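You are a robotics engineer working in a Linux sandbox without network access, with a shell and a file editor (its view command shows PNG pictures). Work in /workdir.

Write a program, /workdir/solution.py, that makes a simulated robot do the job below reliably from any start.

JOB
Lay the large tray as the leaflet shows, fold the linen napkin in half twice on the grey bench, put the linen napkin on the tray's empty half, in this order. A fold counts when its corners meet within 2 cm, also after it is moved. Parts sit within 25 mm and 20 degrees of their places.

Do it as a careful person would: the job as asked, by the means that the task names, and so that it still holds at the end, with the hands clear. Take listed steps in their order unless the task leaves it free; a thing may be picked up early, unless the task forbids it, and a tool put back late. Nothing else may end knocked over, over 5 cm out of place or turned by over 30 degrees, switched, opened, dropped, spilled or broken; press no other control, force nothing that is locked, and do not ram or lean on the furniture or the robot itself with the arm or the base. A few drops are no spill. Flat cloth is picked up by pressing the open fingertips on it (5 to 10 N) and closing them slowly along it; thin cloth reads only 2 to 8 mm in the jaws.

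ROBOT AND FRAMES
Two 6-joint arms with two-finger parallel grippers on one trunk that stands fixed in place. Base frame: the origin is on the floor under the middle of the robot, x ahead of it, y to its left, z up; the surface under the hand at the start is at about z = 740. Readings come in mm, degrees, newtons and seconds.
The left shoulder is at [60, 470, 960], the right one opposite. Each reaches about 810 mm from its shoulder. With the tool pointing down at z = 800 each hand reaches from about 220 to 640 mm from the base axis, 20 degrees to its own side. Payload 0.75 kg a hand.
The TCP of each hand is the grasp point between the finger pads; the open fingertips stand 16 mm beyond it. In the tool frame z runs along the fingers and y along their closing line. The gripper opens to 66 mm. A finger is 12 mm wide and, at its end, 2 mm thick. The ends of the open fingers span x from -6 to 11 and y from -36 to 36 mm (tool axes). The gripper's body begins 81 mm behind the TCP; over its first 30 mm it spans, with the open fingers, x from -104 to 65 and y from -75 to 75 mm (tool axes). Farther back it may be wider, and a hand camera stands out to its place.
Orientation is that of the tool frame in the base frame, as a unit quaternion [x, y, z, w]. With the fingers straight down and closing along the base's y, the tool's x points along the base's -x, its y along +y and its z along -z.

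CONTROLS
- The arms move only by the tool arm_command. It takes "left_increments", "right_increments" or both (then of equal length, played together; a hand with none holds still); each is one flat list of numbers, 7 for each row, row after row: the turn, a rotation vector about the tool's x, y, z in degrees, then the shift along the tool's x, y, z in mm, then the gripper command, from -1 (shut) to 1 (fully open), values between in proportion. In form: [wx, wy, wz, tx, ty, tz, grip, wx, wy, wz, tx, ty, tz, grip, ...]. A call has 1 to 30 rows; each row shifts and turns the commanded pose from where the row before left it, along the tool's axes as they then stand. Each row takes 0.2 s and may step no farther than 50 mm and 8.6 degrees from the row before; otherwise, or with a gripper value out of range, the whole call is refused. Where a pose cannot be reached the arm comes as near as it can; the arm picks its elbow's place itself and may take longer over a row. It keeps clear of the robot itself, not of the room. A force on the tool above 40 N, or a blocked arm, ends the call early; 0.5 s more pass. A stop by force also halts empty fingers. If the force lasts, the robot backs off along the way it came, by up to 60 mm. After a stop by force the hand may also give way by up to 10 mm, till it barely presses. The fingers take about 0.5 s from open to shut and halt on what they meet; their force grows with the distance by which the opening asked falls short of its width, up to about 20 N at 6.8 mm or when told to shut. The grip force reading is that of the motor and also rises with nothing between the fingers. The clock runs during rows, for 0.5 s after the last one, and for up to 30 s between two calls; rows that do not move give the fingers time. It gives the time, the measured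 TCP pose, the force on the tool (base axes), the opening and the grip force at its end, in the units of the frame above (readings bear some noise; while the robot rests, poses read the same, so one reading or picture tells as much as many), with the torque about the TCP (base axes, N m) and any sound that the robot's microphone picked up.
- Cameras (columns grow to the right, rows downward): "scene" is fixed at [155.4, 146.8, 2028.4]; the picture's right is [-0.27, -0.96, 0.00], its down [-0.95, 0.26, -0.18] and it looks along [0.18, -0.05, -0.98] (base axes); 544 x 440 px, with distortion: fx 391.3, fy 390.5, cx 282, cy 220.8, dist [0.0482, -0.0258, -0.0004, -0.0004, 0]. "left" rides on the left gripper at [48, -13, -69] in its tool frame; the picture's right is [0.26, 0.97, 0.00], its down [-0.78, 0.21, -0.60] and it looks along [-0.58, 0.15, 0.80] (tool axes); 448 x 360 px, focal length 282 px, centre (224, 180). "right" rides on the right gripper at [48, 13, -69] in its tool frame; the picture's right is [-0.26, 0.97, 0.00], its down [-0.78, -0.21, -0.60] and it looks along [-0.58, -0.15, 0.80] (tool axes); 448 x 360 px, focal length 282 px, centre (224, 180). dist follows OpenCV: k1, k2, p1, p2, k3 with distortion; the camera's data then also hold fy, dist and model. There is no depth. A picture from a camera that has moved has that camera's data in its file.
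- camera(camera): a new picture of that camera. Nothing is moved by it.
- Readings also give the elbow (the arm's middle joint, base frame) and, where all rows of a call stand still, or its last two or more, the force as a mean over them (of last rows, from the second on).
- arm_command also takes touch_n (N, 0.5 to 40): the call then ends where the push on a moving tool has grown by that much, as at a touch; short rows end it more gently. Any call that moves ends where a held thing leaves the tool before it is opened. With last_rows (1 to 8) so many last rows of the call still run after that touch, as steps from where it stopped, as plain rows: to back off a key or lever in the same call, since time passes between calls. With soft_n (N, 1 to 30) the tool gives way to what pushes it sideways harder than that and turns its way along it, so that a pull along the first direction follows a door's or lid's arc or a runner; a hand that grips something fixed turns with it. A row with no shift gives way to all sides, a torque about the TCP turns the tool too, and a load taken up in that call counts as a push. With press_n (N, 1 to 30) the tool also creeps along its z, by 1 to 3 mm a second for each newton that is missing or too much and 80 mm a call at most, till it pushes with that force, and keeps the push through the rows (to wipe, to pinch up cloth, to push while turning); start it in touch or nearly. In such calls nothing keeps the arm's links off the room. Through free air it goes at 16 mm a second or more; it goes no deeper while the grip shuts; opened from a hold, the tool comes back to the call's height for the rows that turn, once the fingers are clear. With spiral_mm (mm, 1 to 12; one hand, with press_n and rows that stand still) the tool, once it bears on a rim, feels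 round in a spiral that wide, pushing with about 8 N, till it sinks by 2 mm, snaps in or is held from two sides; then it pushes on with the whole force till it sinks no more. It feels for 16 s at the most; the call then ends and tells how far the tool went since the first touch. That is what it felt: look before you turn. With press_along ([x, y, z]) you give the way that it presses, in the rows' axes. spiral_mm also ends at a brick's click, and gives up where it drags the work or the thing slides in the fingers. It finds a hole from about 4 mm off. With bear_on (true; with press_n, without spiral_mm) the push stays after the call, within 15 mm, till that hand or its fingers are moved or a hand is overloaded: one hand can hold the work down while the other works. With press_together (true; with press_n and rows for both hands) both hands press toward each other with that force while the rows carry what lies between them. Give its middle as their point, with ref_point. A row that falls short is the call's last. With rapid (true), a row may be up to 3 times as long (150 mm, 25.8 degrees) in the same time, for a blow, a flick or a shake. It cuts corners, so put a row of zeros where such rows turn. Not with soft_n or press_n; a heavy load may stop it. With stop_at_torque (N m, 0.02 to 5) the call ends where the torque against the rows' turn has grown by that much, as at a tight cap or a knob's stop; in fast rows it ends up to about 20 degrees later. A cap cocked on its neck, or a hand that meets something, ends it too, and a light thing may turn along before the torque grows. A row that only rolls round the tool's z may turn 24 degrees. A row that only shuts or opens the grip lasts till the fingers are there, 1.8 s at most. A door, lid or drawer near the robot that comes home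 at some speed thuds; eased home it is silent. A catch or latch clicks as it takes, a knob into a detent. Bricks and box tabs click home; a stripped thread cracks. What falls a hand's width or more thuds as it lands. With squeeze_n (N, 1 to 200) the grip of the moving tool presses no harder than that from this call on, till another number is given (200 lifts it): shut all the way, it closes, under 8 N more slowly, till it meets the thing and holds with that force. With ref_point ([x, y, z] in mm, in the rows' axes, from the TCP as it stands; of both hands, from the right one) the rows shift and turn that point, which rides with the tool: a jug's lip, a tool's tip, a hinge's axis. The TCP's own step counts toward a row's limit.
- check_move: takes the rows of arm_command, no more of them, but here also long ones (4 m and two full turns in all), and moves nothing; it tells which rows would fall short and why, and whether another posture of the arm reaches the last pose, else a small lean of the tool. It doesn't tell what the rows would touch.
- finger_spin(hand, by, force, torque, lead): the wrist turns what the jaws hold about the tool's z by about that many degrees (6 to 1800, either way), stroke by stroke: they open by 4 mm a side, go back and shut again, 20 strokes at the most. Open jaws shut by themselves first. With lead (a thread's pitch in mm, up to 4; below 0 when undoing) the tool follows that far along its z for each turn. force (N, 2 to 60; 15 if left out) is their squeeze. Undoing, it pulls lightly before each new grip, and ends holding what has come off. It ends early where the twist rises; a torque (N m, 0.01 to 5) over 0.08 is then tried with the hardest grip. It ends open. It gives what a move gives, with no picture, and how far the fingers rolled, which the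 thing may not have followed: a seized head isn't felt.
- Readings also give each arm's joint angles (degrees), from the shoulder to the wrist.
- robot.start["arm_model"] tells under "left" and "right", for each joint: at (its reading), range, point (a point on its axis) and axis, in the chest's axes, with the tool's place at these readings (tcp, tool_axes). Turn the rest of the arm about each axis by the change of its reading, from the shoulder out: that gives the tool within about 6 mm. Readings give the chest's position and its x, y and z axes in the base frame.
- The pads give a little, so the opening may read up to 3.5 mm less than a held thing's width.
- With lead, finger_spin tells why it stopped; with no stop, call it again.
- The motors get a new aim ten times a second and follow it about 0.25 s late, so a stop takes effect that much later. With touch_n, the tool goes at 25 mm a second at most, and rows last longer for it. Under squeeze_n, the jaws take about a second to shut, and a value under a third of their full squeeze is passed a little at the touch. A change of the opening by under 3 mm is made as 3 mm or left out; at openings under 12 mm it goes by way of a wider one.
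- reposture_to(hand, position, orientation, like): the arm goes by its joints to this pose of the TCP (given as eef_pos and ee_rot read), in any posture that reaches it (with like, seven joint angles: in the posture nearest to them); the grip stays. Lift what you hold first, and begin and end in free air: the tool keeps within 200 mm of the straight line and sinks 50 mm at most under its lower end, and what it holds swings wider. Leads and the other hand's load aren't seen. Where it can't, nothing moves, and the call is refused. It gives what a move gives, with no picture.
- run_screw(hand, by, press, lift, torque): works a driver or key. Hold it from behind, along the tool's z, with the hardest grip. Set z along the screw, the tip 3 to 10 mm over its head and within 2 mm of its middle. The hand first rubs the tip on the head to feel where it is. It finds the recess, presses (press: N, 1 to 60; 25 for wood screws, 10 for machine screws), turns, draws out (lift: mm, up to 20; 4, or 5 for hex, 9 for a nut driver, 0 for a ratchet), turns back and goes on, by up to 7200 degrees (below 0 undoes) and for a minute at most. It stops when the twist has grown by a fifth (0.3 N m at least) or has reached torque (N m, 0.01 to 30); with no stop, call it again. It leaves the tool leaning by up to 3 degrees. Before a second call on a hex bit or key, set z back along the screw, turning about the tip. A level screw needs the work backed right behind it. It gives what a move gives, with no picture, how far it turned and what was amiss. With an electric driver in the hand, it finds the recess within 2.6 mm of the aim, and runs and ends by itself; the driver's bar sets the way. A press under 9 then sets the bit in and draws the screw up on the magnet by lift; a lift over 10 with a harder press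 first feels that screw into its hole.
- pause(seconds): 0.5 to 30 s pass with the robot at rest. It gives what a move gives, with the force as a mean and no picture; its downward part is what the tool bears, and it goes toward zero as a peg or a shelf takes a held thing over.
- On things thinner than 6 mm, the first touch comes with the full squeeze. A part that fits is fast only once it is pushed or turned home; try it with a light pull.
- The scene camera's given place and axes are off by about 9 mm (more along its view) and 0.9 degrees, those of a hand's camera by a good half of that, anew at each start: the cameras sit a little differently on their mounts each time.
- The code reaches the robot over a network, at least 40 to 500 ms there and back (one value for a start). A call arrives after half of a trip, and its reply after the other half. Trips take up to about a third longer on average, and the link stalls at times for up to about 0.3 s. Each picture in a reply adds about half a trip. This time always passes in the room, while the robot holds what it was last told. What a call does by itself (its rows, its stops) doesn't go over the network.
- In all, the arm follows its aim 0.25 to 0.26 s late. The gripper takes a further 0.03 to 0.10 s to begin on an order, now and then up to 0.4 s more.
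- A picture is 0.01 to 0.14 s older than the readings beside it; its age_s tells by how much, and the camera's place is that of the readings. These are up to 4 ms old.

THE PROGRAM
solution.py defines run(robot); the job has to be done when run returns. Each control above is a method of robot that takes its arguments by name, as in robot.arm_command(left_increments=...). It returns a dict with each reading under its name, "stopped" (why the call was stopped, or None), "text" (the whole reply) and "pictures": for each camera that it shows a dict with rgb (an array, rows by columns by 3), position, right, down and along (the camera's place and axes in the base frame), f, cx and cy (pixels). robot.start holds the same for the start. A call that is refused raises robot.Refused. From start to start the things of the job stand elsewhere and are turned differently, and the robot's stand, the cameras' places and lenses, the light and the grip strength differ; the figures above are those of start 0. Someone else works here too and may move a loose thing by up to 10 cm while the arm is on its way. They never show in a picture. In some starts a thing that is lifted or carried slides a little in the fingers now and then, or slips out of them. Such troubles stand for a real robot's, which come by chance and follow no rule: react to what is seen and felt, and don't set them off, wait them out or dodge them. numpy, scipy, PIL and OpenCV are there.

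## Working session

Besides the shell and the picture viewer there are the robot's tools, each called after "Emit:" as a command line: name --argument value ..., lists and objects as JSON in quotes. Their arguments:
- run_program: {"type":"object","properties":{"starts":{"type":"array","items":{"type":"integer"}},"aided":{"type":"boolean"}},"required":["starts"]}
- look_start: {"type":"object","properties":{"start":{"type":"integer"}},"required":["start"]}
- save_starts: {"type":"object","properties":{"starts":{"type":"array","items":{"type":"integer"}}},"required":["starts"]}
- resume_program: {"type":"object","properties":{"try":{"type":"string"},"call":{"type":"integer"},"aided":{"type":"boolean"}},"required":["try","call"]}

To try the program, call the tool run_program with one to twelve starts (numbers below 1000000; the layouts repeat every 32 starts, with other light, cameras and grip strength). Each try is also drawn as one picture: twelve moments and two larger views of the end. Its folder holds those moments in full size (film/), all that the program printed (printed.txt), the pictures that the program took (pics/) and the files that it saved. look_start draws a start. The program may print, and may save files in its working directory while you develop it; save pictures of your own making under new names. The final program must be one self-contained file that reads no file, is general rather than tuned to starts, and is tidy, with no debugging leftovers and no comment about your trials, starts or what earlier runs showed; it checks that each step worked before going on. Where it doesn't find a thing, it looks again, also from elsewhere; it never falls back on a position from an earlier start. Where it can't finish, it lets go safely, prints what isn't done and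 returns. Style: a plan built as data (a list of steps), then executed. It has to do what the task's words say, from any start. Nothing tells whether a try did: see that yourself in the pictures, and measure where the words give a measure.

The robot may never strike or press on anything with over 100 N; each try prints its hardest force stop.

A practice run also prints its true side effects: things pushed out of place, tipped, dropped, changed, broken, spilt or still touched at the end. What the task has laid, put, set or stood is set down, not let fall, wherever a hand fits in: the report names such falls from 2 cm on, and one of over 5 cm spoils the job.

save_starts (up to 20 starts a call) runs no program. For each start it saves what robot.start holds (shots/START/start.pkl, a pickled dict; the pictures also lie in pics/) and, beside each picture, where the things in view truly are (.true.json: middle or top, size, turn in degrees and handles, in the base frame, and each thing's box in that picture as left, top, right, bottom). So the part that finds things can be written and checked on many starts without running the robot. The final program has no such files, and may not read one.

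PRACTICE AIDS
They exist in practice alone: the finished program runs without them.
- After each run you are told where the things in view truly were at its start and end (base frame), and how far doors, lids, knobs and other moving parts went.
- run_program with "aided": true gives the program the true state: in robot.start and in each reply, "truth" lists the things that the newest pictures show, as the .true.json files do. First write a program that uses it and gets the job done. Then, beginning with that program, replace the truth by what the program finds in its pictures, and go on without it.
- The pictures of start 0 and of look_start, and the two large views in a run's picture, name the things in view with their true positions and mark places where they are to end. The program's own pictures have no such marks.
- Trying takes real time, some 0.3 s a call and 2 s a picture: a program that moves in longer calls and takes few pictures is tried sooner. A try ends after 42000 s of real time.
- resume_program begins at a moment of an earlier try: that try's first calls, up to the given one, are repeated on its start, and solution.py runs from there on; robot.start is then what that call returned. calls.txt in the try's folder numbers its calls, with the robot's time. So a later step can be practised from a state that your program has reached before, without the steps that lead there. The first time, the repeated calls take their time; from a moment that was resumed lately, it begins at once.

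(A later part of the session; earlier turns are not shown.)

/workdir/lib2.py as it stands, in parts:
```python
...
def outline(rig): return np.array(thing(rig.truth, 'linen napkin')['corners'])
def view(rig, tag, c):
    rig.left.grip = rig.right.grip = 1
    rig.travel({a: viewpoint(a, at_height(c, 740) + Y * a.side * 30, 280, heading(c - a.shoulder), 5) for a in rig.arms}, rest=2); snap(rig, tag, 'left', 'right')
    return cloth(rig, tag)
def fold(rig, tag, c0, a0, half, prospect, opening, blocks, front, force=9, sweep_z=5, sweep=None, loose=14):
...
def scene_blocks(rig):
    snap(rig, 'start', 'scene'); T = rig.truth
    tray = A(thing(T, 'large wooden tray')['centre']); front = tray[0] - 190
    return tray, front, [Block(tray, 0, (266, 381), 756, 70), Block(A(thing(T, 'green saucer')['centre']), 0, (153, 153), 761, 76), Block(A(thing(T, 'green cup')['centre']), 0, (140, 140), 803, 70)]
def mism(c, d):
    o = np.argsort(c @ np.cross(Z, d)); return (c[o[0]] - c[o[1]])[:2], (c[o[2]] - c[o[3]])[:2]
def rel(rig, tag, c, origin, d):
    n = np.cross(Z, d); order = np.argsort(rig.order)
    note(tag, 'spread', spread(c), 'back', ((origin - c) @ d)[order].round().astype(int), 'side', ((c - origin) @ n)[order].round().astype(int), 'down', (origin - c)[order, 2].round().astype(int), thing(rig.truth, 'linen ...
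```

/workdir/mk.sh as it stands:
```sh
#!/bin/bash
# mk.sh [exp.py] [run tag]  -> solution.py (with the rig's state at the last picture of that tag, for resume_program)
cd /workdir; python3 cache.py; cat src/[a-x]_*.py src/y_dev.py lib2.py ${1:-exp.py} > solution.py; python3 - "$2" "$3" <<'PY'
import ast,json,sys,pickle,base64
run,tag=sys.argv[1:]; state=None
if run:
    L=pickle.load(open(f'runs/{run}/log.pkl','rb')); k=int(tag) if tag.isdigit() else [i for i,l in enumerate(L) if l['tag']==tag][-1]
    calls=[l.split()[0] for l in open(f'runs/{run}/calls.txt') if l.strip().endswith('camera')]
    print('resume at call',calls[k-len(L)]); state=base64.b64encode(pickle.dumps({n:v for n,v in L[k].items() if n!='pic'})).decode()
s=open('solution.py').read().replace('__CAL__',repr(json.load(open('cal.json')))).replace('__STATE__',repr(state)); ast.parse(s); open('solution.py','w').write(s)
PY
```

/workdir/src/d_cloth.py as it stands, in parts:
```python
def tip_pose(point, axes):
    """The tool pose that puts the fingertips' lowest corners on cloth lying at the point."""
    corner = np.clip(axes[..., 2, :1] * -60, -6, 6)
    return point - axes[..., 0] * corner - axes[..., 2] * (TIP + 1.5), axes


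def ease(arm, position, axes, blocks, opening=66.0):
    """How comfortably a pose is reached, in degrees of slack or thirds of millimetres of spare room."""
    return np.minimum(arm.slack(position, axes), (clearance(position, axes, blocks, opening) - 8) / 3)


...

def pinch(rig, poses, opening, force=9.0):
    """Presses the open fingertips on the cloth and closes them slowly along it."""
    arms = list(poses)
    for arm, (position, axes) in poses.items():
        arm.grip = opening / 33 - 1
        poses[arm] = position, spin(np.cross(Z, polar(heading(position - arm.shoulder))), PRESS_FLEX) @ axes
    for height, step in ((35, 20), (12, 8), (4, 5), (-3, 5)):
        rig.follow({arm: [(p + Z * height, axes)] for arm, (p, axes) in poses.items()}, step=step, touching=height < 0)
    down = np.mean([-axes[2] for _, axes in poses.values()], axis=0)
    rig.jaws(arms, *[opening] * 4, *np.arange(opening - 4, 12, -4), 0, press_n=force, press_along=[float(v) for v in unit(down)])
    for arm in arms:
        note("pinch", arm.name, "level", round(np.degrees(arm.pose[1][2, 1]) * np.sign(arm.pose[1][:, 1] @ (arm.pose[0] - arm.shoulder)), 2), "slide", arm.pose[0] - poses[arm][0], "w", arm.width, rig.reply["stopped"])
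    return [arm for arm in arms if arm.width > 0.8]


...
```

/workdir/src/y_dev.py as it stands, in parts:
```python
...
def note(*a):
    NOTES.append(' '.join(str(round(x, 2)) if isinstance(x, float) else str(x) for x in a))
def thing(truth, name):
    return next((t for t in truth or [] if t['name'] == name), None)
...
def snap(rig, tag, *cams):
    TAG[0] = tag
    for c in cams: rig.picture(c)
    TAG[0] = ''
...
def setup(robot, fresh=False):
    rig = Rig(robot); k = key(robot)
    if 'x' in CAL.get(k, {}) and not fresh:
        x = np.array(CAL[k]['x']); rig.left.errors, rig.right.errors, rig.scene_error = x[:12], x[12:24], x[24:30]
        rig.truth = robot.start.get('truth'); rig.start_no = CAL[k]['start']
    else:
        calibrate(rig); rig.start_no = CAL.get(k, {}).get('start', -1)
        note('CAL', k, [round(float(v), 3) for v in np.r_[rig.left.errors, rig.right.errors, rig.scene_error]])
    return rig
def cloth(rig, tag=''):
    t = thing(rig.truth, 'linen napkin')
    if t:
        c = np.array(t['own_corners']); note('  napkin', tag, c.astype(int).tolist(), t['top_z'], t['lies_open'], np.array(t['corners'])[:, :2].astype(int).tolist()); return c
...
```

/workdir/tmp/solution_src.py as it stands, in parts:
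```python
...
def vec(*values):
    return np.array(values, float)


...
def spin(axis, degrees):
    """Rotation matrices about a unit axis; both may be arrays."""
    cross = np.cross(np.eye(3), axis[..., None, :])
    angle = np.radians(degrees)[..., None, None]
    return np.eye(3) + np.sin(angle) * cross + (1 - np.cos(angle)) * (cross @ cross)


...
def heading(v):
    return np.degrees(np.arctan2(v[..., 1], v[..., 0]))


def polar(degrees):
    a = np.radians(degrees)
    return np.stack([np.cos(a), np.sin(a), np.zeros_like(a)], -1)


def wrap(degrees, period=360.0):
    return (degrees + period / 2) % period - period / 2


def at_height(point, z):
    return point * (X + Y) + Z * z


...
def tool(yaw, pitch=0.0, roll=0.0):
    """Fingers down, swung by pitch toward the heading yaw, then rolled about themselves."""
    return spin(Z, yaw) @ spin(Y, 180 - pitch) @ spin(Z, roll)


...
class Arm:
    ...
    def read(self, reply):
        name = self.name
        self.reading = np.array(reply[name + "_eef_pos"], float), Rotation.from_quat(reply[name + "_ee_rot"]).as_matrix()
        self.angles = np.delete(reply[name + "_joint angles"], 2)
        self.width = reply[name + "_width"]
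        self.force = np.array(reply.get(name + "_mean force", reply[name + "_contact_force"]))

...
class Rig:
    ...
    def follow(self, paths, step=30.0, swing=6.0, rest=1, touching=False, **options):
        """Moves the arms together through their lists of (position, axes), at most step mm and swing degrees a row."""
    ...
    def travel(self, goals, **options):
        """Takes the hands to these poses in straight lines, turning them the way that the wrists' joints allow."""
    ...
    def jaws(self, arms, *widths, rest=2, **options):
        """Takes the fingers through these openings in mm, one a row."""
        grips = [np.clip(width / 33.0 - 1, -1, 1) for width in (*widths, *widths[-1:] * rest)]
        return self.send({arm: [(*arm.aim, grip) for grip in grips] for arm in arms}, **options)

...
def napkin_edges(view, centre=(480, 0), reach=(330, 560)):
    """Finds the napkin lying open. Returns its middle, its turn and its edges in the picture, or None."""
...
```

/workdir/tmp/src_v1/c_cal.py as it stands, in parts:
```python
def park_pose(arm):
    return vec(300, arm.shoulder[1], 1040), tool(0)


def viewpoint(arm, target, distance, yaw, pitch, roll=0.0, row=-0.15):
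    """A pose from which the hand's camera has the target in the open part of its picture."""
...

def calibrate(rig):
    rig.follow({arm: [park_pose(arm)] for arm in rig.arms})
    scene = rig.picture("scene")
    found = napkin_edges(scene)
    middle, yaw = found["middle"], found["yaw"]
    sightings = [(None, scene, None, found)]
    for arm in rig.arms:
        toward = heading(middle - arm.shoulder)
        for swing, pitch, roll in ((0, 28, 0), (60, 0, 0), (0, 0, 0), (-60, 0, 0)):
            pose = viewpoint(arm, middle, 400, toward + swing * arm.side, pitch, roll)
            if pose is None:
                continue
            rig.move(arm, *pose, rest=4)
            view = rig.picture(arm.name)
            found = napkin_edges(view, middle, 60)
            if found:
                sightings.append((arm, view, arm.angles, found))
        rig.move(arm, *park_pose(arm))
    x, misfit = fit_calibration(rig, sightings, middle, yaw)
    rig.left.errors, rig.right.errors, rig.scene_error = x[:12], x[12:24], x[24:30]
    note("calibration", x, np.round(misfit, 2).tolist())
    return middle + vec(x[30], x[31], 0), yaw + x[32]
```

```bash
cd /workdir && python3 - <<'EOF'
s=open('src/c_cal.py').read()
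s=s.replace("def calibrate(rig):","def calibrate(rig, hint=(480, 0), reach=(330, 560)):").replace("found = napkin_edges(scene)\n","found = napkin_edges(scene, hint, reach)\n")
open('src/c_cal.py','w').write(s)
s=open('src/y_dev.py').read()
s=s.replace("calibrate(rig); rig.start_no","calibrate(rig, thing(robot.start['truth'], 'linen napkin')['centre'][:2], 40); rig.start_no")
open('src/y_dev.py','w').write(s)
s=open('src/d_cloth.py').read()
s=s.replace('''def pinch(rig, poses, opening, force=9.0):''','''def pinch(rig, poses, opening, force=9.0, rock=None):''')
open('src/d_cloth.py','w').write(s)
EOF
cat > exp.py <<'EOF'
def solo(a, c, ahead, pitch, lean):
    """lean > 0: the body leads toward the heading `ahead`; the fingers swing toward +x"""
    yaw = wrap(ahead + 90, 180)
    return tip_pose(c, spin(polar(ahead + 90), lean) @ tool(yaw, pitch))
def best_solo(a, keys, blocks):
    ps = np.arange(0., 43, 6); e = np.min([ease(a, *solo(a, c, h, ps, l), blocks, 30) for c, h, l in keys], 0)
    k = np.argmax(np.minimum(e, 4) - np.abs(ps - 12) / 50); note('solo', a.name, ps[k], e[k]); return ps[k]
@dev
def run(robot):
    rig = setup(robot); n = rig.start_no
    v = [5, 37, 69, 101, 11, 43, 9, 41, 1, 33, 65, 97].index(n); flip = v < 8
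    rig.travel({a: (vec(400, a.side * 250, 960), tool(-a.side * 60)) for a in rig.arms})
    tray, front, blocks = scene_blocks(rig); c = cloth(rig)
    c0, a0 = c.mean(0), 90 + wrap(heading(c[0] - c[1]) - 90, 90)
    prospect = (lambda e, a, d: (e[:, 0] * 0 + 9, (d[:, 0] < 0) * 9 + np.abs(e[:, 1] - 50) / 50 + np.abs(a - 90) / 20)) if flip else (lambda e, a, d: (e[:, 0] * 0 + 9, (d[:, 0] > 0) * 3))
    c, d, a1 = fold(rig, '1', c0, a0, 124, prospect, 36, blocks, front)
    note('RESULT1', *mism(c, d), thing(rig.truth, 'linen napkin')['lies_open'])
    o = outline(rig); centre = at_height(o.mean(0), 741)
    e = np.roll(o, -1, 0) - o; angle = 90 + wrap(heading(e[np.argmax(np.linalg.norm(e, axis=1))]) - 90, 180); u = polar(angle)
    rig.order = c @ u
    if flip:
        w, s, lean0, across, over = [(44, 50, 0, 40, 0), (36, 42, 0, 25, 0), (44, 36, 4, 40, 0), (34, 24, 6, 40, 0), (26, 16, 8, 40, 0), (34, 24, 10, 25, 0), (52, 44, 4, 55, 0), (52, 58, 0, 60, 0)][v]
        note('variant flip', w, s, lean0, across)
        a = rig.left; k = np.argsort(c @ u); near, far = at_height(c[k[:2]].mean(0), 741), at_height(c[k[2:]].mean(0), 743); nrm = np.cross(u, Z)
        p0 = near + nrm * across + u * (s - w / 2) - Z * (lean0 > 0); p1 = far + nrm * across - u * (s + 2)
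        pitch = best_solo(a, [(p0, angle, -lean0), (p1 + u * 40, angle, 30)], blocks)
        rig.travel({rig.right: viewpoint(rig.right, near + nrm * 50 + Z * 30, 300, 50, 25)})
        rig.travel({a: solo(a, p0 + Z * 70, angle, pitch, -lean0)})
        pinch(rig, {a: solo(a, p0, angle, pitch, -lean0)}, w); snap(rig, '2shut', 'left', 'right'); rel(rig, 'REL pinched', cloth(rig), p0, -u)
        go = lambda keys, **o: rig.follow({a: [solo(a, p, angle, pitch, l) for p, l in keys]}, **o)
        go([(p0 + Z * 20, 0)], step=10); go([(p0 + Z * 55 + u * 20, 5), (p0 * .7 + p1 * .3 + Z * 80, 12)], step=14); snap(rig, '2mid', 'right')
        go([(p0 * .4 + p1 * .6 + Z * 75, 20), (p0 * .1 + p1 * .9 + Z * 35, 30), (p1 + Z * 10, 30)], step=14); snap(rig, '2laid', 'left'); rel(rig, 'REL laid', cloth(rig), p1, u)
        rig.jaws([a], 16); go([(p1 + u * (s + 10) + Z * 8, 30), (p1 + u * (s + 20) + Z * 80, 15)], step=10); mid = far - u * 65 + nrm * 65
    else:
        a = rig.right; w = [56, 62][v % 2]; lean = [35, 35, 25, 25][v - 8]; note('variant hang', w, lean)
        p0 = centre + u * ((c.mean(0) - centre) @ u + 1) + X * 2; pitch = 15; start = vec(410, 65, 740); H = 140 - w / 2 + 6
        rig.travel({rig.left: viewpoint(rig.left, vec(410, -20, 790), 300, -50, 25)})
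        rig.travel({a: solo(a, p0 + Z * 70, angle - 180, pitch, 0)})
        pinch(rig, {a: solo(a, p0, angle - 180, pitch, 0)}, w); snap(rig, '2shut', 'left'); rel(rig, 'REL pinched', cloth(rig), p0, -u)
        go = lambda keys, **o: rig.follow({a: [solo(a, p, -90, pitch, l) for p, l in keys]}, **o)
        go([(p0 + Z * 25, 0)], step=10); go([(p0 + Z * (H + 10), 10), (start + Z * (H + 2), lean)], step=18, rest=3); snap(rig, '2mid', 'left'); rel(rig, 'REL hang', cloth(rig), start + Z * (H + 2), -Y)
        go([(start - Y * f + Z * z, lean) for f, z in ((75, H - 18), (125, H - 45), (190, 12), (200, 6))], step=14); p1 = start - Y * 200
        snap(rig, '2laid', 'left'); rel(rig, 'REL laid', cloth(rig), p1, -Y)
        rig.jaws([a], 16); go([(p1 - Y * 38 + Z * 7, lean), (p1 - Y * 38 + Z * 80, lean / 2)], step=10); mid = p1 + Y * 40
    c = view(rig, '2end', mid); rel(rig, 'REL end', c, mid, -Y)
    a = rig.right; o = outline(rig); k = np.argsort(o[:, 1]); spine = o[k[:2]]; ahead = heading(np.cross(Z, spine[0] - spine[1])); ahead = wrap(ahead + 90, 180) - 90
    w, s, lean0, lift = [(50, 56, 0, 35), (50, 42, 6, 60), (40, 30, 10, 35), (60, 50, 6, 125)][v % 4]; note('carry', w, s, lean0, lift, ahead)
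    p0 = at_height(spine.mean(0), 743 - 2 * (lean0 > 0)) - polar(ahead) * (s - w / 2); p1 = tray + Y * (83 - 66 + s / 2)
    pitch = best_solo(a, [(p0, ahead, lean0), (p1, -90, 10)], [])
    rig.travel({rig.left: viewpoint(rig.left, tray + Y * 170 + Z * 20, 400, -50, 30) or park_pose(rig.left)})
    rig.travel({a: solo(a, p0 + Z * 70, ahead, pitch, lean0)})
    pinch(rig, {a: solo(a, p0, ahead, pitch, lean0)}, w); snap(rig, '3shut', 'right')
    go = lambda keys, **o: rig.follow({a: [solo(a, p, -90, pitch, l) for p, l in keys]}, **o)
    edge = vec(tray[0], tray[1] + 190, 748)
    if lift < 100: go([(p0 + Z * 15 - Y * 5, 10)], step=10); go([(p0 * .5 + edge * .5 + Z * lift, 25), (edge + Z * lift, 25)], step=14); snap(rig, '3mid', 'left'); go([(p1 + Y * 70 + Z * lift * .8, 20), (p1 + Y * 10 + Z * 12, 10), (p1 + Z * 8, 10)], step=14)
    else: go([(p0 + Z * 15, 10)], step=10); go([(p0 + Z * 130, 25), (edge + Y * 30 + Z * lift, 25)], step=18); snap(rig, '3mid', 'left'); go([(p1 + Y * 125 + Z * 100, 25), (p1 + Y * 75 + Z * 72, 20), (p1 + Y * 10 + Z * 12, 10), (p1 + Z * 8, 10)], step=14)
    note('w', a.width); rig.jaws([a], 16); go([(p1 - Y * (s / 2 + 5) + Z * 9, 5), (p1 - Y * (s / 2 + 5) + Z * 80, 5)], step=10); a.grip = 1
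    rig.travel({a: viewpoint(a, tray + Y * 83, 260, 20, 10)}, rest=2); snap(rig, '3end', 'right'); rel(rig, 'REL final', cloth(rig, 'final'), tray + Y * 83, -Y)
EOF
./mk.sh
```

```text
(no output)
```

```bash
cd /workdir; ls; cat exp.py
```

```text
an1.py
an2.py
an3.py
an4.py
cache.py
cal.json
cam.py
crop.py
dv.py
exp.py
exp16.py
fake.py
lay.py
lib0.py
lib1.py
lib2.py
mk.sh
nt.sh
pics
pre.py
runs
sheet.py
shots
solution.py
src
start0
t1.py
t2.py
t3.py
t4.py
t5.py
t6.py
t7.py
t8.py
tmp
vw.py
def solo(a, c, ahead, pitch, lean):
    """lean > 0: the body leads toward the heading `ahead`; the fingers swing toward +x"""
    yaw = wrap(ahead + 90, 180)
    return tip_pose(c, spin(polar(ahead + 90), lean) @ tool(yaw, pitch))
def best_solo(a, keys, blocks):
    ps = np.arange(0., 43, 6); e = np.min([ease(a, *solo(a, c, h, ps, l), blocks, 30) for c, h, l in keys], 0)
    k = np.argmax(np.minimum(e, 4) - np.abs(ps - 12) / 50); note('solo', a.name, ps[k], e[k]); return ps[k]
@dev
def run(robot):
    rig = setup(robot); n = rig.start_no
    v = [5, 37, 69, 101, 11, 43, 9, 41, 1, 33, 65, 97].index(n); flip = v < 8
    rig.travel({a: (vec(400, a.side * 250, 960), tool(-a.side * 60)) for a in rig.arms})
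    tray, front, blocks = scene_blocks(rig); c = cloth(rig)
    c0, a0 = c.mean(0), 90 + wrap(heading(c[0] - c[1]) - 90, 90)
    prospect = (lambda e, a, d: (e[:, 0] * 0 + 9, (d[:, 0] < 0) * 9 + np.abs(e[:, 1] - 50) / 50 + np.abs(a - 90) / 20)) if flip else (lambda e, a, d: (e[:, 0] * 0 + 9, (d[:, 0] > 0) * 3))
    c, d, a1 = fold(rig, '1', c0, a0, 124, prospect, 36, blocks, front)
    note('RESULT1', *mism(c, d), thing(rig.truth, 'linen napkin')['lies_open'])
    o = outline(rig); centre = at_height(o.mean(0), 741)
    e = np.roll(o, -1, 0) - o; angle = 90 + wrap(heading(e[np.argmax(np.linalg.norm(e, axis=1))]) - 90, 180); u = polar(angle)
    rig.order = c @ u
    if flip:
        w, s, lean0, across, over = [(44, 50, 0, 40, 0), (36, 42, 0, 25, 0), (44, 36, 4, 40, 0), (34, 24, 6, 40, 0), (26, 16, 8, 40, 0), (34, 24, 10, 25, 0), (52, 44, 4, 55, 0), (52, 58, 0, 60, 0)][v]
        note('variant flip', w, s, lean0, across)
        a = rig.left; k = np.argsort(c @ u); near, far = at_height(c[k[:2]].mean(0), 741), at_height(c[k[2:]].mean(0), 743); nrm = np.cross(u, Z)
        p0 = near + nrm * across + u * (s - w / 2) - Z * (lean0 > 0); p1 = far + nrm * across - u * (s + 2)
        pitch = best_solo(a, [(p0, angle, -lean0), (p1 + u * 40, angle, 30)], blocks)
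        rig.travel({rig.right: viewpoint(rig.right, near + nrm * 50 + Z * 30, 300, 50, 25)})
        rig.travel({a: solo(a, p0 + Z * 70, angle, pitch, -lean0)})
        pinch(rig, {a: solo(a, p0, angle, pitch, -lean0)}, w); snap(rig, '2shut', 'left', 'right'); rel(rig, 'REL pinched', cloth(rig), p0, -u)
        go = lambda keys, **o: rig.follow({a: [solo(a, p, angle, pitch, l) for p, l in keys]}, **o)
        go([(p0 + Z * 20, 0)], step=10); go([(p0 + Z * 55 + u * 20, 5), (p0 * .7 + p1 * .3 + Z * 80, 12)], step=14); snap(rig, '2mid', 'right')
        go([(p0 * .4 + p1 * .6 + Z * 75, 20), (p0 * .1 + p1 * .9 + Z * 35, 30), (p1 + Z * 10, 30)], step=14); snap(rig, '2laid', 'left'); rel(rig, 'REL laid', cloth(rig), p1, u)
        rig.jaws([a], 16); go([(p1 + u * (s + 10) + Z * 8, 30), (p1 + u * (s + 20) + Z * 80, 15)], step=10); mid = far - u * 65 + nrm * 65
    else:
        a = rig.right; w = [56, 62][v % 2]; lean = [35, 35, 25, 25][v - 8]; note('variant hang', w, lean)
        p0 = centre + u * ((c.mean(0) - centre) @ u + 1) + X * 2; pitch = 15; start = vec(410, 65, 740); H = 140 - w / 2 + 6
        rig.travel({rig.left: viewpoint(rig.left, vec(410, -20, 790), 300, -50, 25)})
        rig.travel({a: solo(a, p0 + Z * 70, angle - 180, pitch, 0)})
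        pinch(rig, {a: solo(a, p0, angle - 180, pitch, 0)}, w); snap(rig, '2shut', 'left'); rel(rig, 'REL pinched', cloth(rig), p0, -u)
        go = lambda keys, **o: rig.follow({a: [solo(a, p, -90, pitch, l) for p, l in keys]}, **o)
        go([(p0 + Z * 25, 0)], step=10); go([(p0 + Z * (H + 10), 10), (start + Z * (H + 2), lean)], step=18, rest=3); snap(rig, '2mid', 'left'); rel(rig, 'REL hang', cloth(rig), start + Z * (H + 2), -Y)
        go([(start - Y * f + Z * z, lean) for f, z in ((75, H - 18), (125, H - 45), (190, 12), (200, 6))], step=14); p1 = start - Y * 200
        snap(rig, '2laid', 'left'); rel(rig, 'REL laid', cloth(rig), p1, -Y)
        rig.jaws([a], 16); go([(p1 - Y * 38 + Z * 7, lean), (p1 - Y * 38 + Z * 80, lean / 2)], step=10); mid = p1 + Y * 40
    c = view(rig, '2end', mid); rel(rig, 'REL end', c, mid, -Y)
    a = rig.right; o = outline(rig); k = np.argsort(o[:, 1]); spine = o[k[:2]]; ahead = heading(np.cross(Z, spine[0] - spine[1])); ahead = wrap(ahead + 90, 180) - 90
    w, s, lean0, lift = [(50, 56, 0, 35), (50, 42, 6, 60), (40, 30, 10, 35), (60, 50, 6, 125)][v % 4]; note('carry', w, s, lean0, lift, ahead)
    p0 = at_height(spine.mean(0), 743 - 2 * (lean0 > 0)) - polar(ahead) * (s - w / 2); p1 = tray + Y * (83 - 66 + s / 2)
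    pitch = best_solo(a, [(p0, ahead, lean0), (p1, -90, 10)], [])
    rig.travel({rig.left: viewpoint(rig.left, tray + Y * 170 + Z * 20, 400, -50, 30) or park_pose(rig.left)})
    rig.travel({a: solo(a, p0 + Z * 70, ahead, pitch, lean0)})
    pinch(rig, {a: solo(a, p0, ahead, pitch, lean0)}, w); snap(rig, '3shut', 'right')
    go = lambda keys, **o: rig.follow({a: [solo(a, p, -90, pitch, l) for p, l in keys]}, **o)
    edge = vec(tray[0], tray[1] + 190, 748)
    if lift < 100: go([(p0 + Z * 15 - Y * 5, 10)], step=10); go([(p0 * .5 + edge * .5 + Z * lift, 25), (edge + Z * lift, 25)], step=14); snap(rig, '3mid', 'left'); go([(p1 + Y * 70 + Z * lift * .8, 20), (p1 + Y * 10 + Z * 12, 10), (p1 + Z * 8, 10)], step=14)
    else: go([(p0 + Z * 15, 10)], step=10); go([(p0 + Z * 130, 25), (edge + Y * 30 + Z * lift, 25)], step=18); snap(rig, '3mid', 'left'); go([(p1 + Y * 125 + Z * 100, 25), (p1 + Y * 75 + Z * 72, 20), (p1 + Y * 10 + Z * 12, 10), (p1 + Z * 8, 10)], step=14)
    note('w', a.width); rig.jaws([a], 16); go([(p1 - Y * (s / 2 + 5) + Z * 9, 5), (p1 - Y * (s / 2 + 5) + Z * 80, 5)], step=10); a.grip = 1
    rig.travel({a: viewpoint(a, tray + Y * 83, 260, 20, 10)}, rest=2); snap(rig, '3end', 'right'); rel(rig, 'REL final', cloth(rig, 'final'), tray + Y * 83, -Y)
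```

```bash
cd /workdir; cat src/a_base.py
```

```text
import copy

import cv2
import numpy as np
from scipy import ndimage
from scipy.optimize import least_squares
from scipy.spatial.transform import Rotation

X, Y, Z = np.eye(3)
BENCH_Z = 740.0
NAPKIN_SIDE = 280.0
TIP = 16.0
FRICTION = np.array([0.15, 0.9, 0.42, 0.15, 0.2, 0.12])


class Trouble(Exception):
    """A step cannot go on as planned."""


def vec(*values):
    return np.array(values, float)


def unit(v):
    return v / np.linalg.norm(v, axis=-1, keepdims=True)


def spin(axis, degrees):
    """Rotation matrices about a unit axis; both may be arrays."""
    cross = np.cross(np.eye(3), axis[..., None, :])
    angle = np.radians(degrees)[..., None, None]
    return np.eye(3) + np.sin(angle) * cross + (1 - np.cos(angle)) * (cross @ cross)


def turn(rotation_vector):
    return Rotation.from_rotvec(np.radians(rotation_vector)).as_matrix()


def turn_of(matrix):
    return np.degrees(Rotation.from_matrix(matrix).as_rotvec())


def heading(v):
    return np.degrees(np.arctan2(v[..., 1], v[..., 0]))


def polar(degrees):
    a = np.radians(degrees)
    return np.stack([np.cos(a), np.sin(a), np.zeros_like(a)], -1)


def wrap(degrees, period=360.0):
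    return (degrees + period / 2) % period - period / 2


def at_height(point, z):
    return point * (X + Y) + Z * z


def gap(a, b):
    """Distance as seen from above."""
    return np.linalg.norm((a - b)[..., :2], axis=-1)


def tool(yaw, pitch=0.0, roll=0.0):
    """Fingers down, swung by pitch toward the heading yaw, then rolled about themselves."""
    return spin(Z, yaw) @ spin(Y, 180 - pitch) @ spin(Z, roll)


def row_count(start, end, step, swing):
    shift, angle = np.linalg.norm(end[0] - start[0]), np.linalg.norm(turn_of(start[1].T @ end[1]))
    return int(np.ceil(max(shift / step, angle / swing, 1)))


def between(start, end, count):
    """Evenly spaced poses after the start, up to the end."""
    whole = turn_of(start[1].T @ end[1])
    return [(start[0] + (end[0] - start[0]) * t, start[1] @ turn(whole * t)) for t in np.arange(1, count + 1) / count]


class View:
    """A picture together with its camera's lens and place."""

    def __init__(self, picture):
        self.rgb = np.asarray(picture["rgb"], np.float32)
        self.origin = np.array(picture["position"], float)
        u, _, vt = np.linalg.svd(np.column_stack([picture["right"], picture["down"], picture["along"]]))
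        self.axes = u @ vt
        self.lens = np.array([[picture["f"], 0, picture["cx"] - 0.5],
                              [0, picture.get("fy", picture["f"]), picture["cy"] - 0.5], [0, 0, 1.0]])
        self.distortion = np.array(picture.get("dist", np.zeros(5)), float)

    def placed(self, origin, axes):
        view = copy.copy(self)
        view.origin, view.axes = origin, axes
        return view

    def shifted(self, change):
        return self.placed(self.origin + change[:3], turn(change[3:6]) @ self.axes)

    def project(self, points):
        q = (points - self.origin) @ self.axes
        depth = np.maximum(q[..., 2], 1.0)
        x, y = q[..., 0] / depth, q[..., 1] / depth
        k1, k2, p1, p2, k3 = self.distortion
        r = np.minimum(x * x + y * y, 1.5)
        scale = 1 + r * (k1 + r * (k2 + r * k3))
        u = x * scale + 2 * p1 * x * y + p2 * (r + 2 * x * x)
        v = y * scale + 2 * p2 * x * y + p1 * (r + 2 * y * y)
        return np.stack([u, v], -1) * self.lens.diagonal()[:2] + self.lens[:2, 2]

    def rays(self, pixels):
        pixels = np.asarray(pixels, float)
        flat = cv2.undistortPoints(pixels.reshape(-1, 1, 2), self.lens, self.distortion).reshape(pixels.shape)
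        return np.concatenate([flat, np.ones(pixels.shape[:-1] + (1,))], -1) @ self.axes.T

    def onto(self, pixels, z):
        rays = self.rays(pixels)
        return self.origin + rays * ((z - self.origin[2]) / rays[..., 2:])


def sample(image, pixels):
    """The image's values at the pixels; NaN outside of it."""
    grid = np.clip(pixels, -9999, 9999).astype(np.float32).reshape(len(pixels), -1, 2)
    values = cv2.remap(np.ascontiguousarray(image, np.float32), grid, None, cv2.INTER_LINEAR, borderValue=(np.nan,) * 3)
    return values.reshape(pixels.shape[:-1] + image.shape[2:])


class Block:
    """An upright box with rounded corners that the hands keep away from."""

    def __init__(self, centre, yaw, size, top, radius=0.0):
        self.centre, self.axes, self.top, self.radius = centre, spin(Z, yaw), top, radius
        self.half = np.array(size) / 2 - radius

    def beside(self, points):
        """Distance as seen from above; below 0 inside."""
        out = np.abs(((points - self.centre) @ self.axes)[..., :2]) - self.half
        return np.linalg.norm(np.maximum(out, 0), axis=-1) + np.minimum(out.max(-1), 0) - self.radius

    def distance(self, points):
        return np.maximum(self.beside(points), points[..., 2] - self.top)


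PLATFORM = Block(vec(-115, 0, 0), 0, (600, 1300), 842)


def hull(position, axes, opening=66.0):
    """Points on the outside of a hand: both fingers first, then the body, the camera and the wrist."""
    fingers = [(x * (1 + back / 50), side * (opening / 2 + 3 + min(back / 2, 40)), TIP - back)
               for back in (0, 20, 45, 70) for x in (-6, 11) for side in (-1, 1)]
    rail = [(x, y, z) for x in (-30, 30) for y in (-75, -40, 0, 40, 75) for z in (-81, -115)]
    cameras = [(x, y, z) for x, front in ((65, -62), (-65, -81), (-104, -81)) for y in (-30, 0, 30) for z in (front, -140)]
    wrist = [(x, y, -200) for x in (-45, 45) for y in (-45, 45)]
    return position[..., None, :] + np.array(fingers + rail + cameras + wrist) @ np.swapaxes(axes, -1, -2)


def clearance(position, axes, blocks, opening=66.0):
    """How near a hand at these poses comes to the blocks, or its body to the bench."""
    points = hull(position, axes, opening)
    gaps = [block.distance(points).min(-1) for block in (PLATFORM, *blocks)]
    return np.min([points[..., 16:, 2].min(-1) - BENCH_Z, *gaps], axis=0)


class Arm:
    """One arm: its kinematics, its calibration, what it was told and what it reads."""

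    def __init__(self, name, start):
        self.name = name
        self.side = 1.0 if name == "left" else -1.0
        model = start["arm_model"][name]
        points = np.array(model["point"])
        self.shoulder = points[1] + start["chest position"]
        upper = points[3] - points[1]
        self.upper = np.linalg.norm(upper)
        self.forearm = np.linalg.norm(points[5] - points[3])
        self.hand = np.linalg.norm(model["tcp"] - points[5])
        self.bend = np.degrees(np.arctan2(upper @ np.cross(model["axis"][1], Z), upper[2])) - model["at"][1]
        self.limits = np.delete(model["range"], 2, axis=0)
        self.errors, self.lean = np.zeros(12), np.zeros(6)
        self.read(start)
        self.aim, self.grip = self.reading, 1.0
        camera = View(start["pictures"][name])
        self.mount = self.reading[1].T @ (camera.origin - self.reading[0]), self.reading[1].T @ camera.axes

    def read(self, reply):
        name = self.name
        self.reading = np.array(reply[name + "_eef_pos"], float), Rotation.from_quat(reply[name + "_ee_rot"]).as_matrix()
        self.angles = np.delete(reply[name + "_joint angles"], 2)
        self.width = reply[name + "_width"]
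        self.force = np.array(reply.get(name + "_mean force", reply[name + "_contact_force"]))

    def pose_at(self, q):
        """The tool's position and axes at these joint angles."""
        q = np.moveaxis(q, -1, 0)
        swing = spin(Z, -self.side * q[0])
        upper, forearm = swing @ spin(Y, q[1] + self.bend), swing @ spin(Y, q[1] + q[2])
        axes = forearm @ spin(Z, -self.side * q[3]) @ spin(Y, q[4]) @ spin(Z, -self.side * q[5])
        return self.shoulder + upper[..., 2] * self.upper + forearm[..., 2] * self.forearm + axes[..., 2] * self.hand, axes

    def joints(self, position, axes):
        """Joint angles for tool poses; too far away, those of the arm stretched out toward them."""
        wrist = position - self.hand * axes[..., 2] - self.shoulder
        span, swing = np.linalg.norm(wrist, axis=-1), heading(wrist)
        lean = np.degrees(np.arccos(wrist[..., 2] / span))

        def corner(near, far):
            return np.degrees(np.arccos(np.clip((near ** 2 + span ** 2 - far ** 2) / (2 * near * span), -1, 1)))
        up, fore = lean - corner(self.upper, self.forearm), lean + corner(self.forearm, self.upper)
        m = np.swapaxes(spin(Z, swing) @ spin(Y, fore), -1, -2) @ axes
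        pitch = np.degrees(np.arccos(np.clip(m[..., 2, 2], -1, 1)))
        roll = heading(m[..., 2, :] * vec(-1, 1, 0))
        return np.stack([-self.side * swing, up - self.bend, fore - up + self.bend,
                         -self.side * heading(m[..., 2]), pitch, -self.side * roll], -1)

    def slack(self, position, axes):
        """Degrees left to the nearest joint limit or singular posture at these poses; below 0 out of reach."""
        q = self.joints(position, axes) - self.errors[:6]
        singular = np.stack([(q[..., 2] - self.bend - 12) / 2, q[..., 4] - 8, 120 - abs(q[..., 3])], -1)
        return np.concatenate([q - self.limits[:, 0], self.limits[:, 1] - q, singular], -1).min(-1)

    def corrected(self, pose, q, offsets):
        """The pose to which the joint offsets move a pose that is read at the angles q."""
        p0, axes0 = self.pose_at(q)
        p1, axes1 = self.pose_at(q + offsets)
        return pose[0] + p1 - p0, axes1 @ axes0.T @ pose[1]

    @property
    def pose(self):
        """Where the tool really is."""
        return self.corrected(self.reading, self.angles, self.errors[:6])

    def aim_for(self, q):
        """The aim that brings the joints to rest at the readings q, against their friction."""
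        return self.pose_at(q + self.lean * FRICTION)

    def aims_along(self, poses):
        """The present aim, then those that take the tool through the poses."""
        aims, before = [self.aim], self.joints(*self.reading)
        for pose in poses:
            q = self.joints(*pose) - self.errors[:6]
            self.lean = np.clip(self.lean + wrap(q - before) / 0.15, -1, 1)
            aims.append(self.aim_for(q))
            before = q
        return aims

    def settle(self, depth=0.0):
        """Reckons the present aim from where the arm has come to rest, pressing down by depth."""
        position, axes = self.aim_for(self.joints(*self.reading))
        self.aim = position - Z * depth, axes

    def calibrated(self, view, q, errors):
        """The view of the hand's camera, put where it really was."""
        axes = view.axes @ self.mount[1].T
        position, axes = self.corrected((view.origin - axes @ self.mount[0], axes), q, errors[:6])
        view = view.placed(position + axes @ (self.mount[0] + errors[6:9]), axes @ turn(errors[9:12]) @ self.mount[1])
        view.tool = position, axes
        return view


class Rig:
    """Both arms and the cameras, driven in calibrated base coordinates."""

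    def __init__(self, robot):
        self.robot = robot
        self.left, self.right = Arm("left", robot.start), Arm("right", robot.start)
        self.arms = self.left, self.right
        self.scene_error = np.zeros(6)

    def other(self, arm):
        return self.left if arm is self.right else self.right

    def send(self, rows, **options):
        """Plays rows of (position, axes, grip) as the arms' aims; returns why it stopped, if it did."""
        for first in range(0, len(next(iter(rows.values()))), 30):
            increments = {}
            for arm, poses in rows.items():
                numbers = []
                for position, axes, grip in poses[first:first + 30]:
                    numbers += [*turn_of(arm.aim[1].T @ axes), *(arm.aim[1].T @ (position - arm.aim[0])), grip]
                    arm.aim, arm.grip = (position, axes), grip
                increments[arm.name + "_increments"] = [float(n) for n in numbers]
            self.reply = self.robot.arm_command(**increments, **options)
            for arm in self.arms:
                arm.read(self.reply)
            if self.reply["stopped"] or "press_n" in options:
                for arm in rows:
                    arm.settle(1.7 * options.get("press_n", 0))
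            if self.reply["stopped"]:
                return self.reply["stopped"]
        return None

    def follow(self, paths, step=30.0, swing=6.0, rest=1, touching=False, **options):
        """Moves the arms together through their lists of (position, axes), at most step mm and swing degrees a row."""
        poses = {arm: [arm.pose] for arm in paths}
        for k in range(len(next(iter(paths.values())))):
            legs = {arm: (poses[arm][-1], path[k]) for arm, path in paths.items()}
            count = max(row_count(*leg, step, swing) for leg in legs.values())
            for arm, leg in legs.items():
                poses[arm] += between(*leg, count)
        aims = {arm: arm.aims_along(poses[arm][1:]) for arm in paths}
        rows = {arm: [] for arm in paths}
        for k in range(1, len(next(iter(aims.values())))):
            count = max(row_count(aims[arm][k - 1], aims[arm][k], 48, 8.3) for arm in paths)
            for arm in paths:
                rows[arm] += [(*pose, arm.grip) for pose in between(aims[arm][k - 1], aims[arm][k], count)]
        stopped = self.send({arm: rows[arm] + rows[arm][-1:] * rest for arm in paths}, **options)
        if rest and not touching:
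            for arm in paths:
                arm.settle()
        return stopped

    def move(self, arm, position, axes=None, **options):
        return self.follow({arm: [(position, arm.pose[1] if axes is None else axes)]}, **options)

    def travel(self, goals, **options):
        """Takes the hands to these poses in straight lines, turning them the way that the wrists' joints allow."""
        t = np.linspace(0, 1, 9)[1:, None]
        paths = {}
        for arm, (position, axes) in goals.items():
            start, end = arm.joints(*arm.pose), arm.joints(position, axes)
            paths[arm] = list(zip(arm.pose[0] + (position - arm.pose[0]) * t, arm.pose_at(start + (end - start) * t)[1]))
        return self.follow(paths, **{"step": 45.0, "swing": 8.0, **options})

    def jaws(self, arms, *widths, rest=2, **options):
        """Takes the fingers through these openings in mm, one a row."""
        grips = [np.clip(width / 33.0 - 1, -1, 1) for width in (*widths, *widths[-1:] * rest)]
        return self.send({arm: [(*arm.aim, grip) for grip in grips] for arm in arms}, **options)

    def picture(self, name):
        return View(self.robot.camera(camera=name)["pictures"][name])

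    def look(self, arm=None):
        """A new calibrated view from a hand's camera, or from the scene camera."""
        if arm is None:
            return self.picture("scene").shifted(self.scene_error)
        return arm.calibrated(self.picture(arm.name), arm.angles, arm.errors)
```

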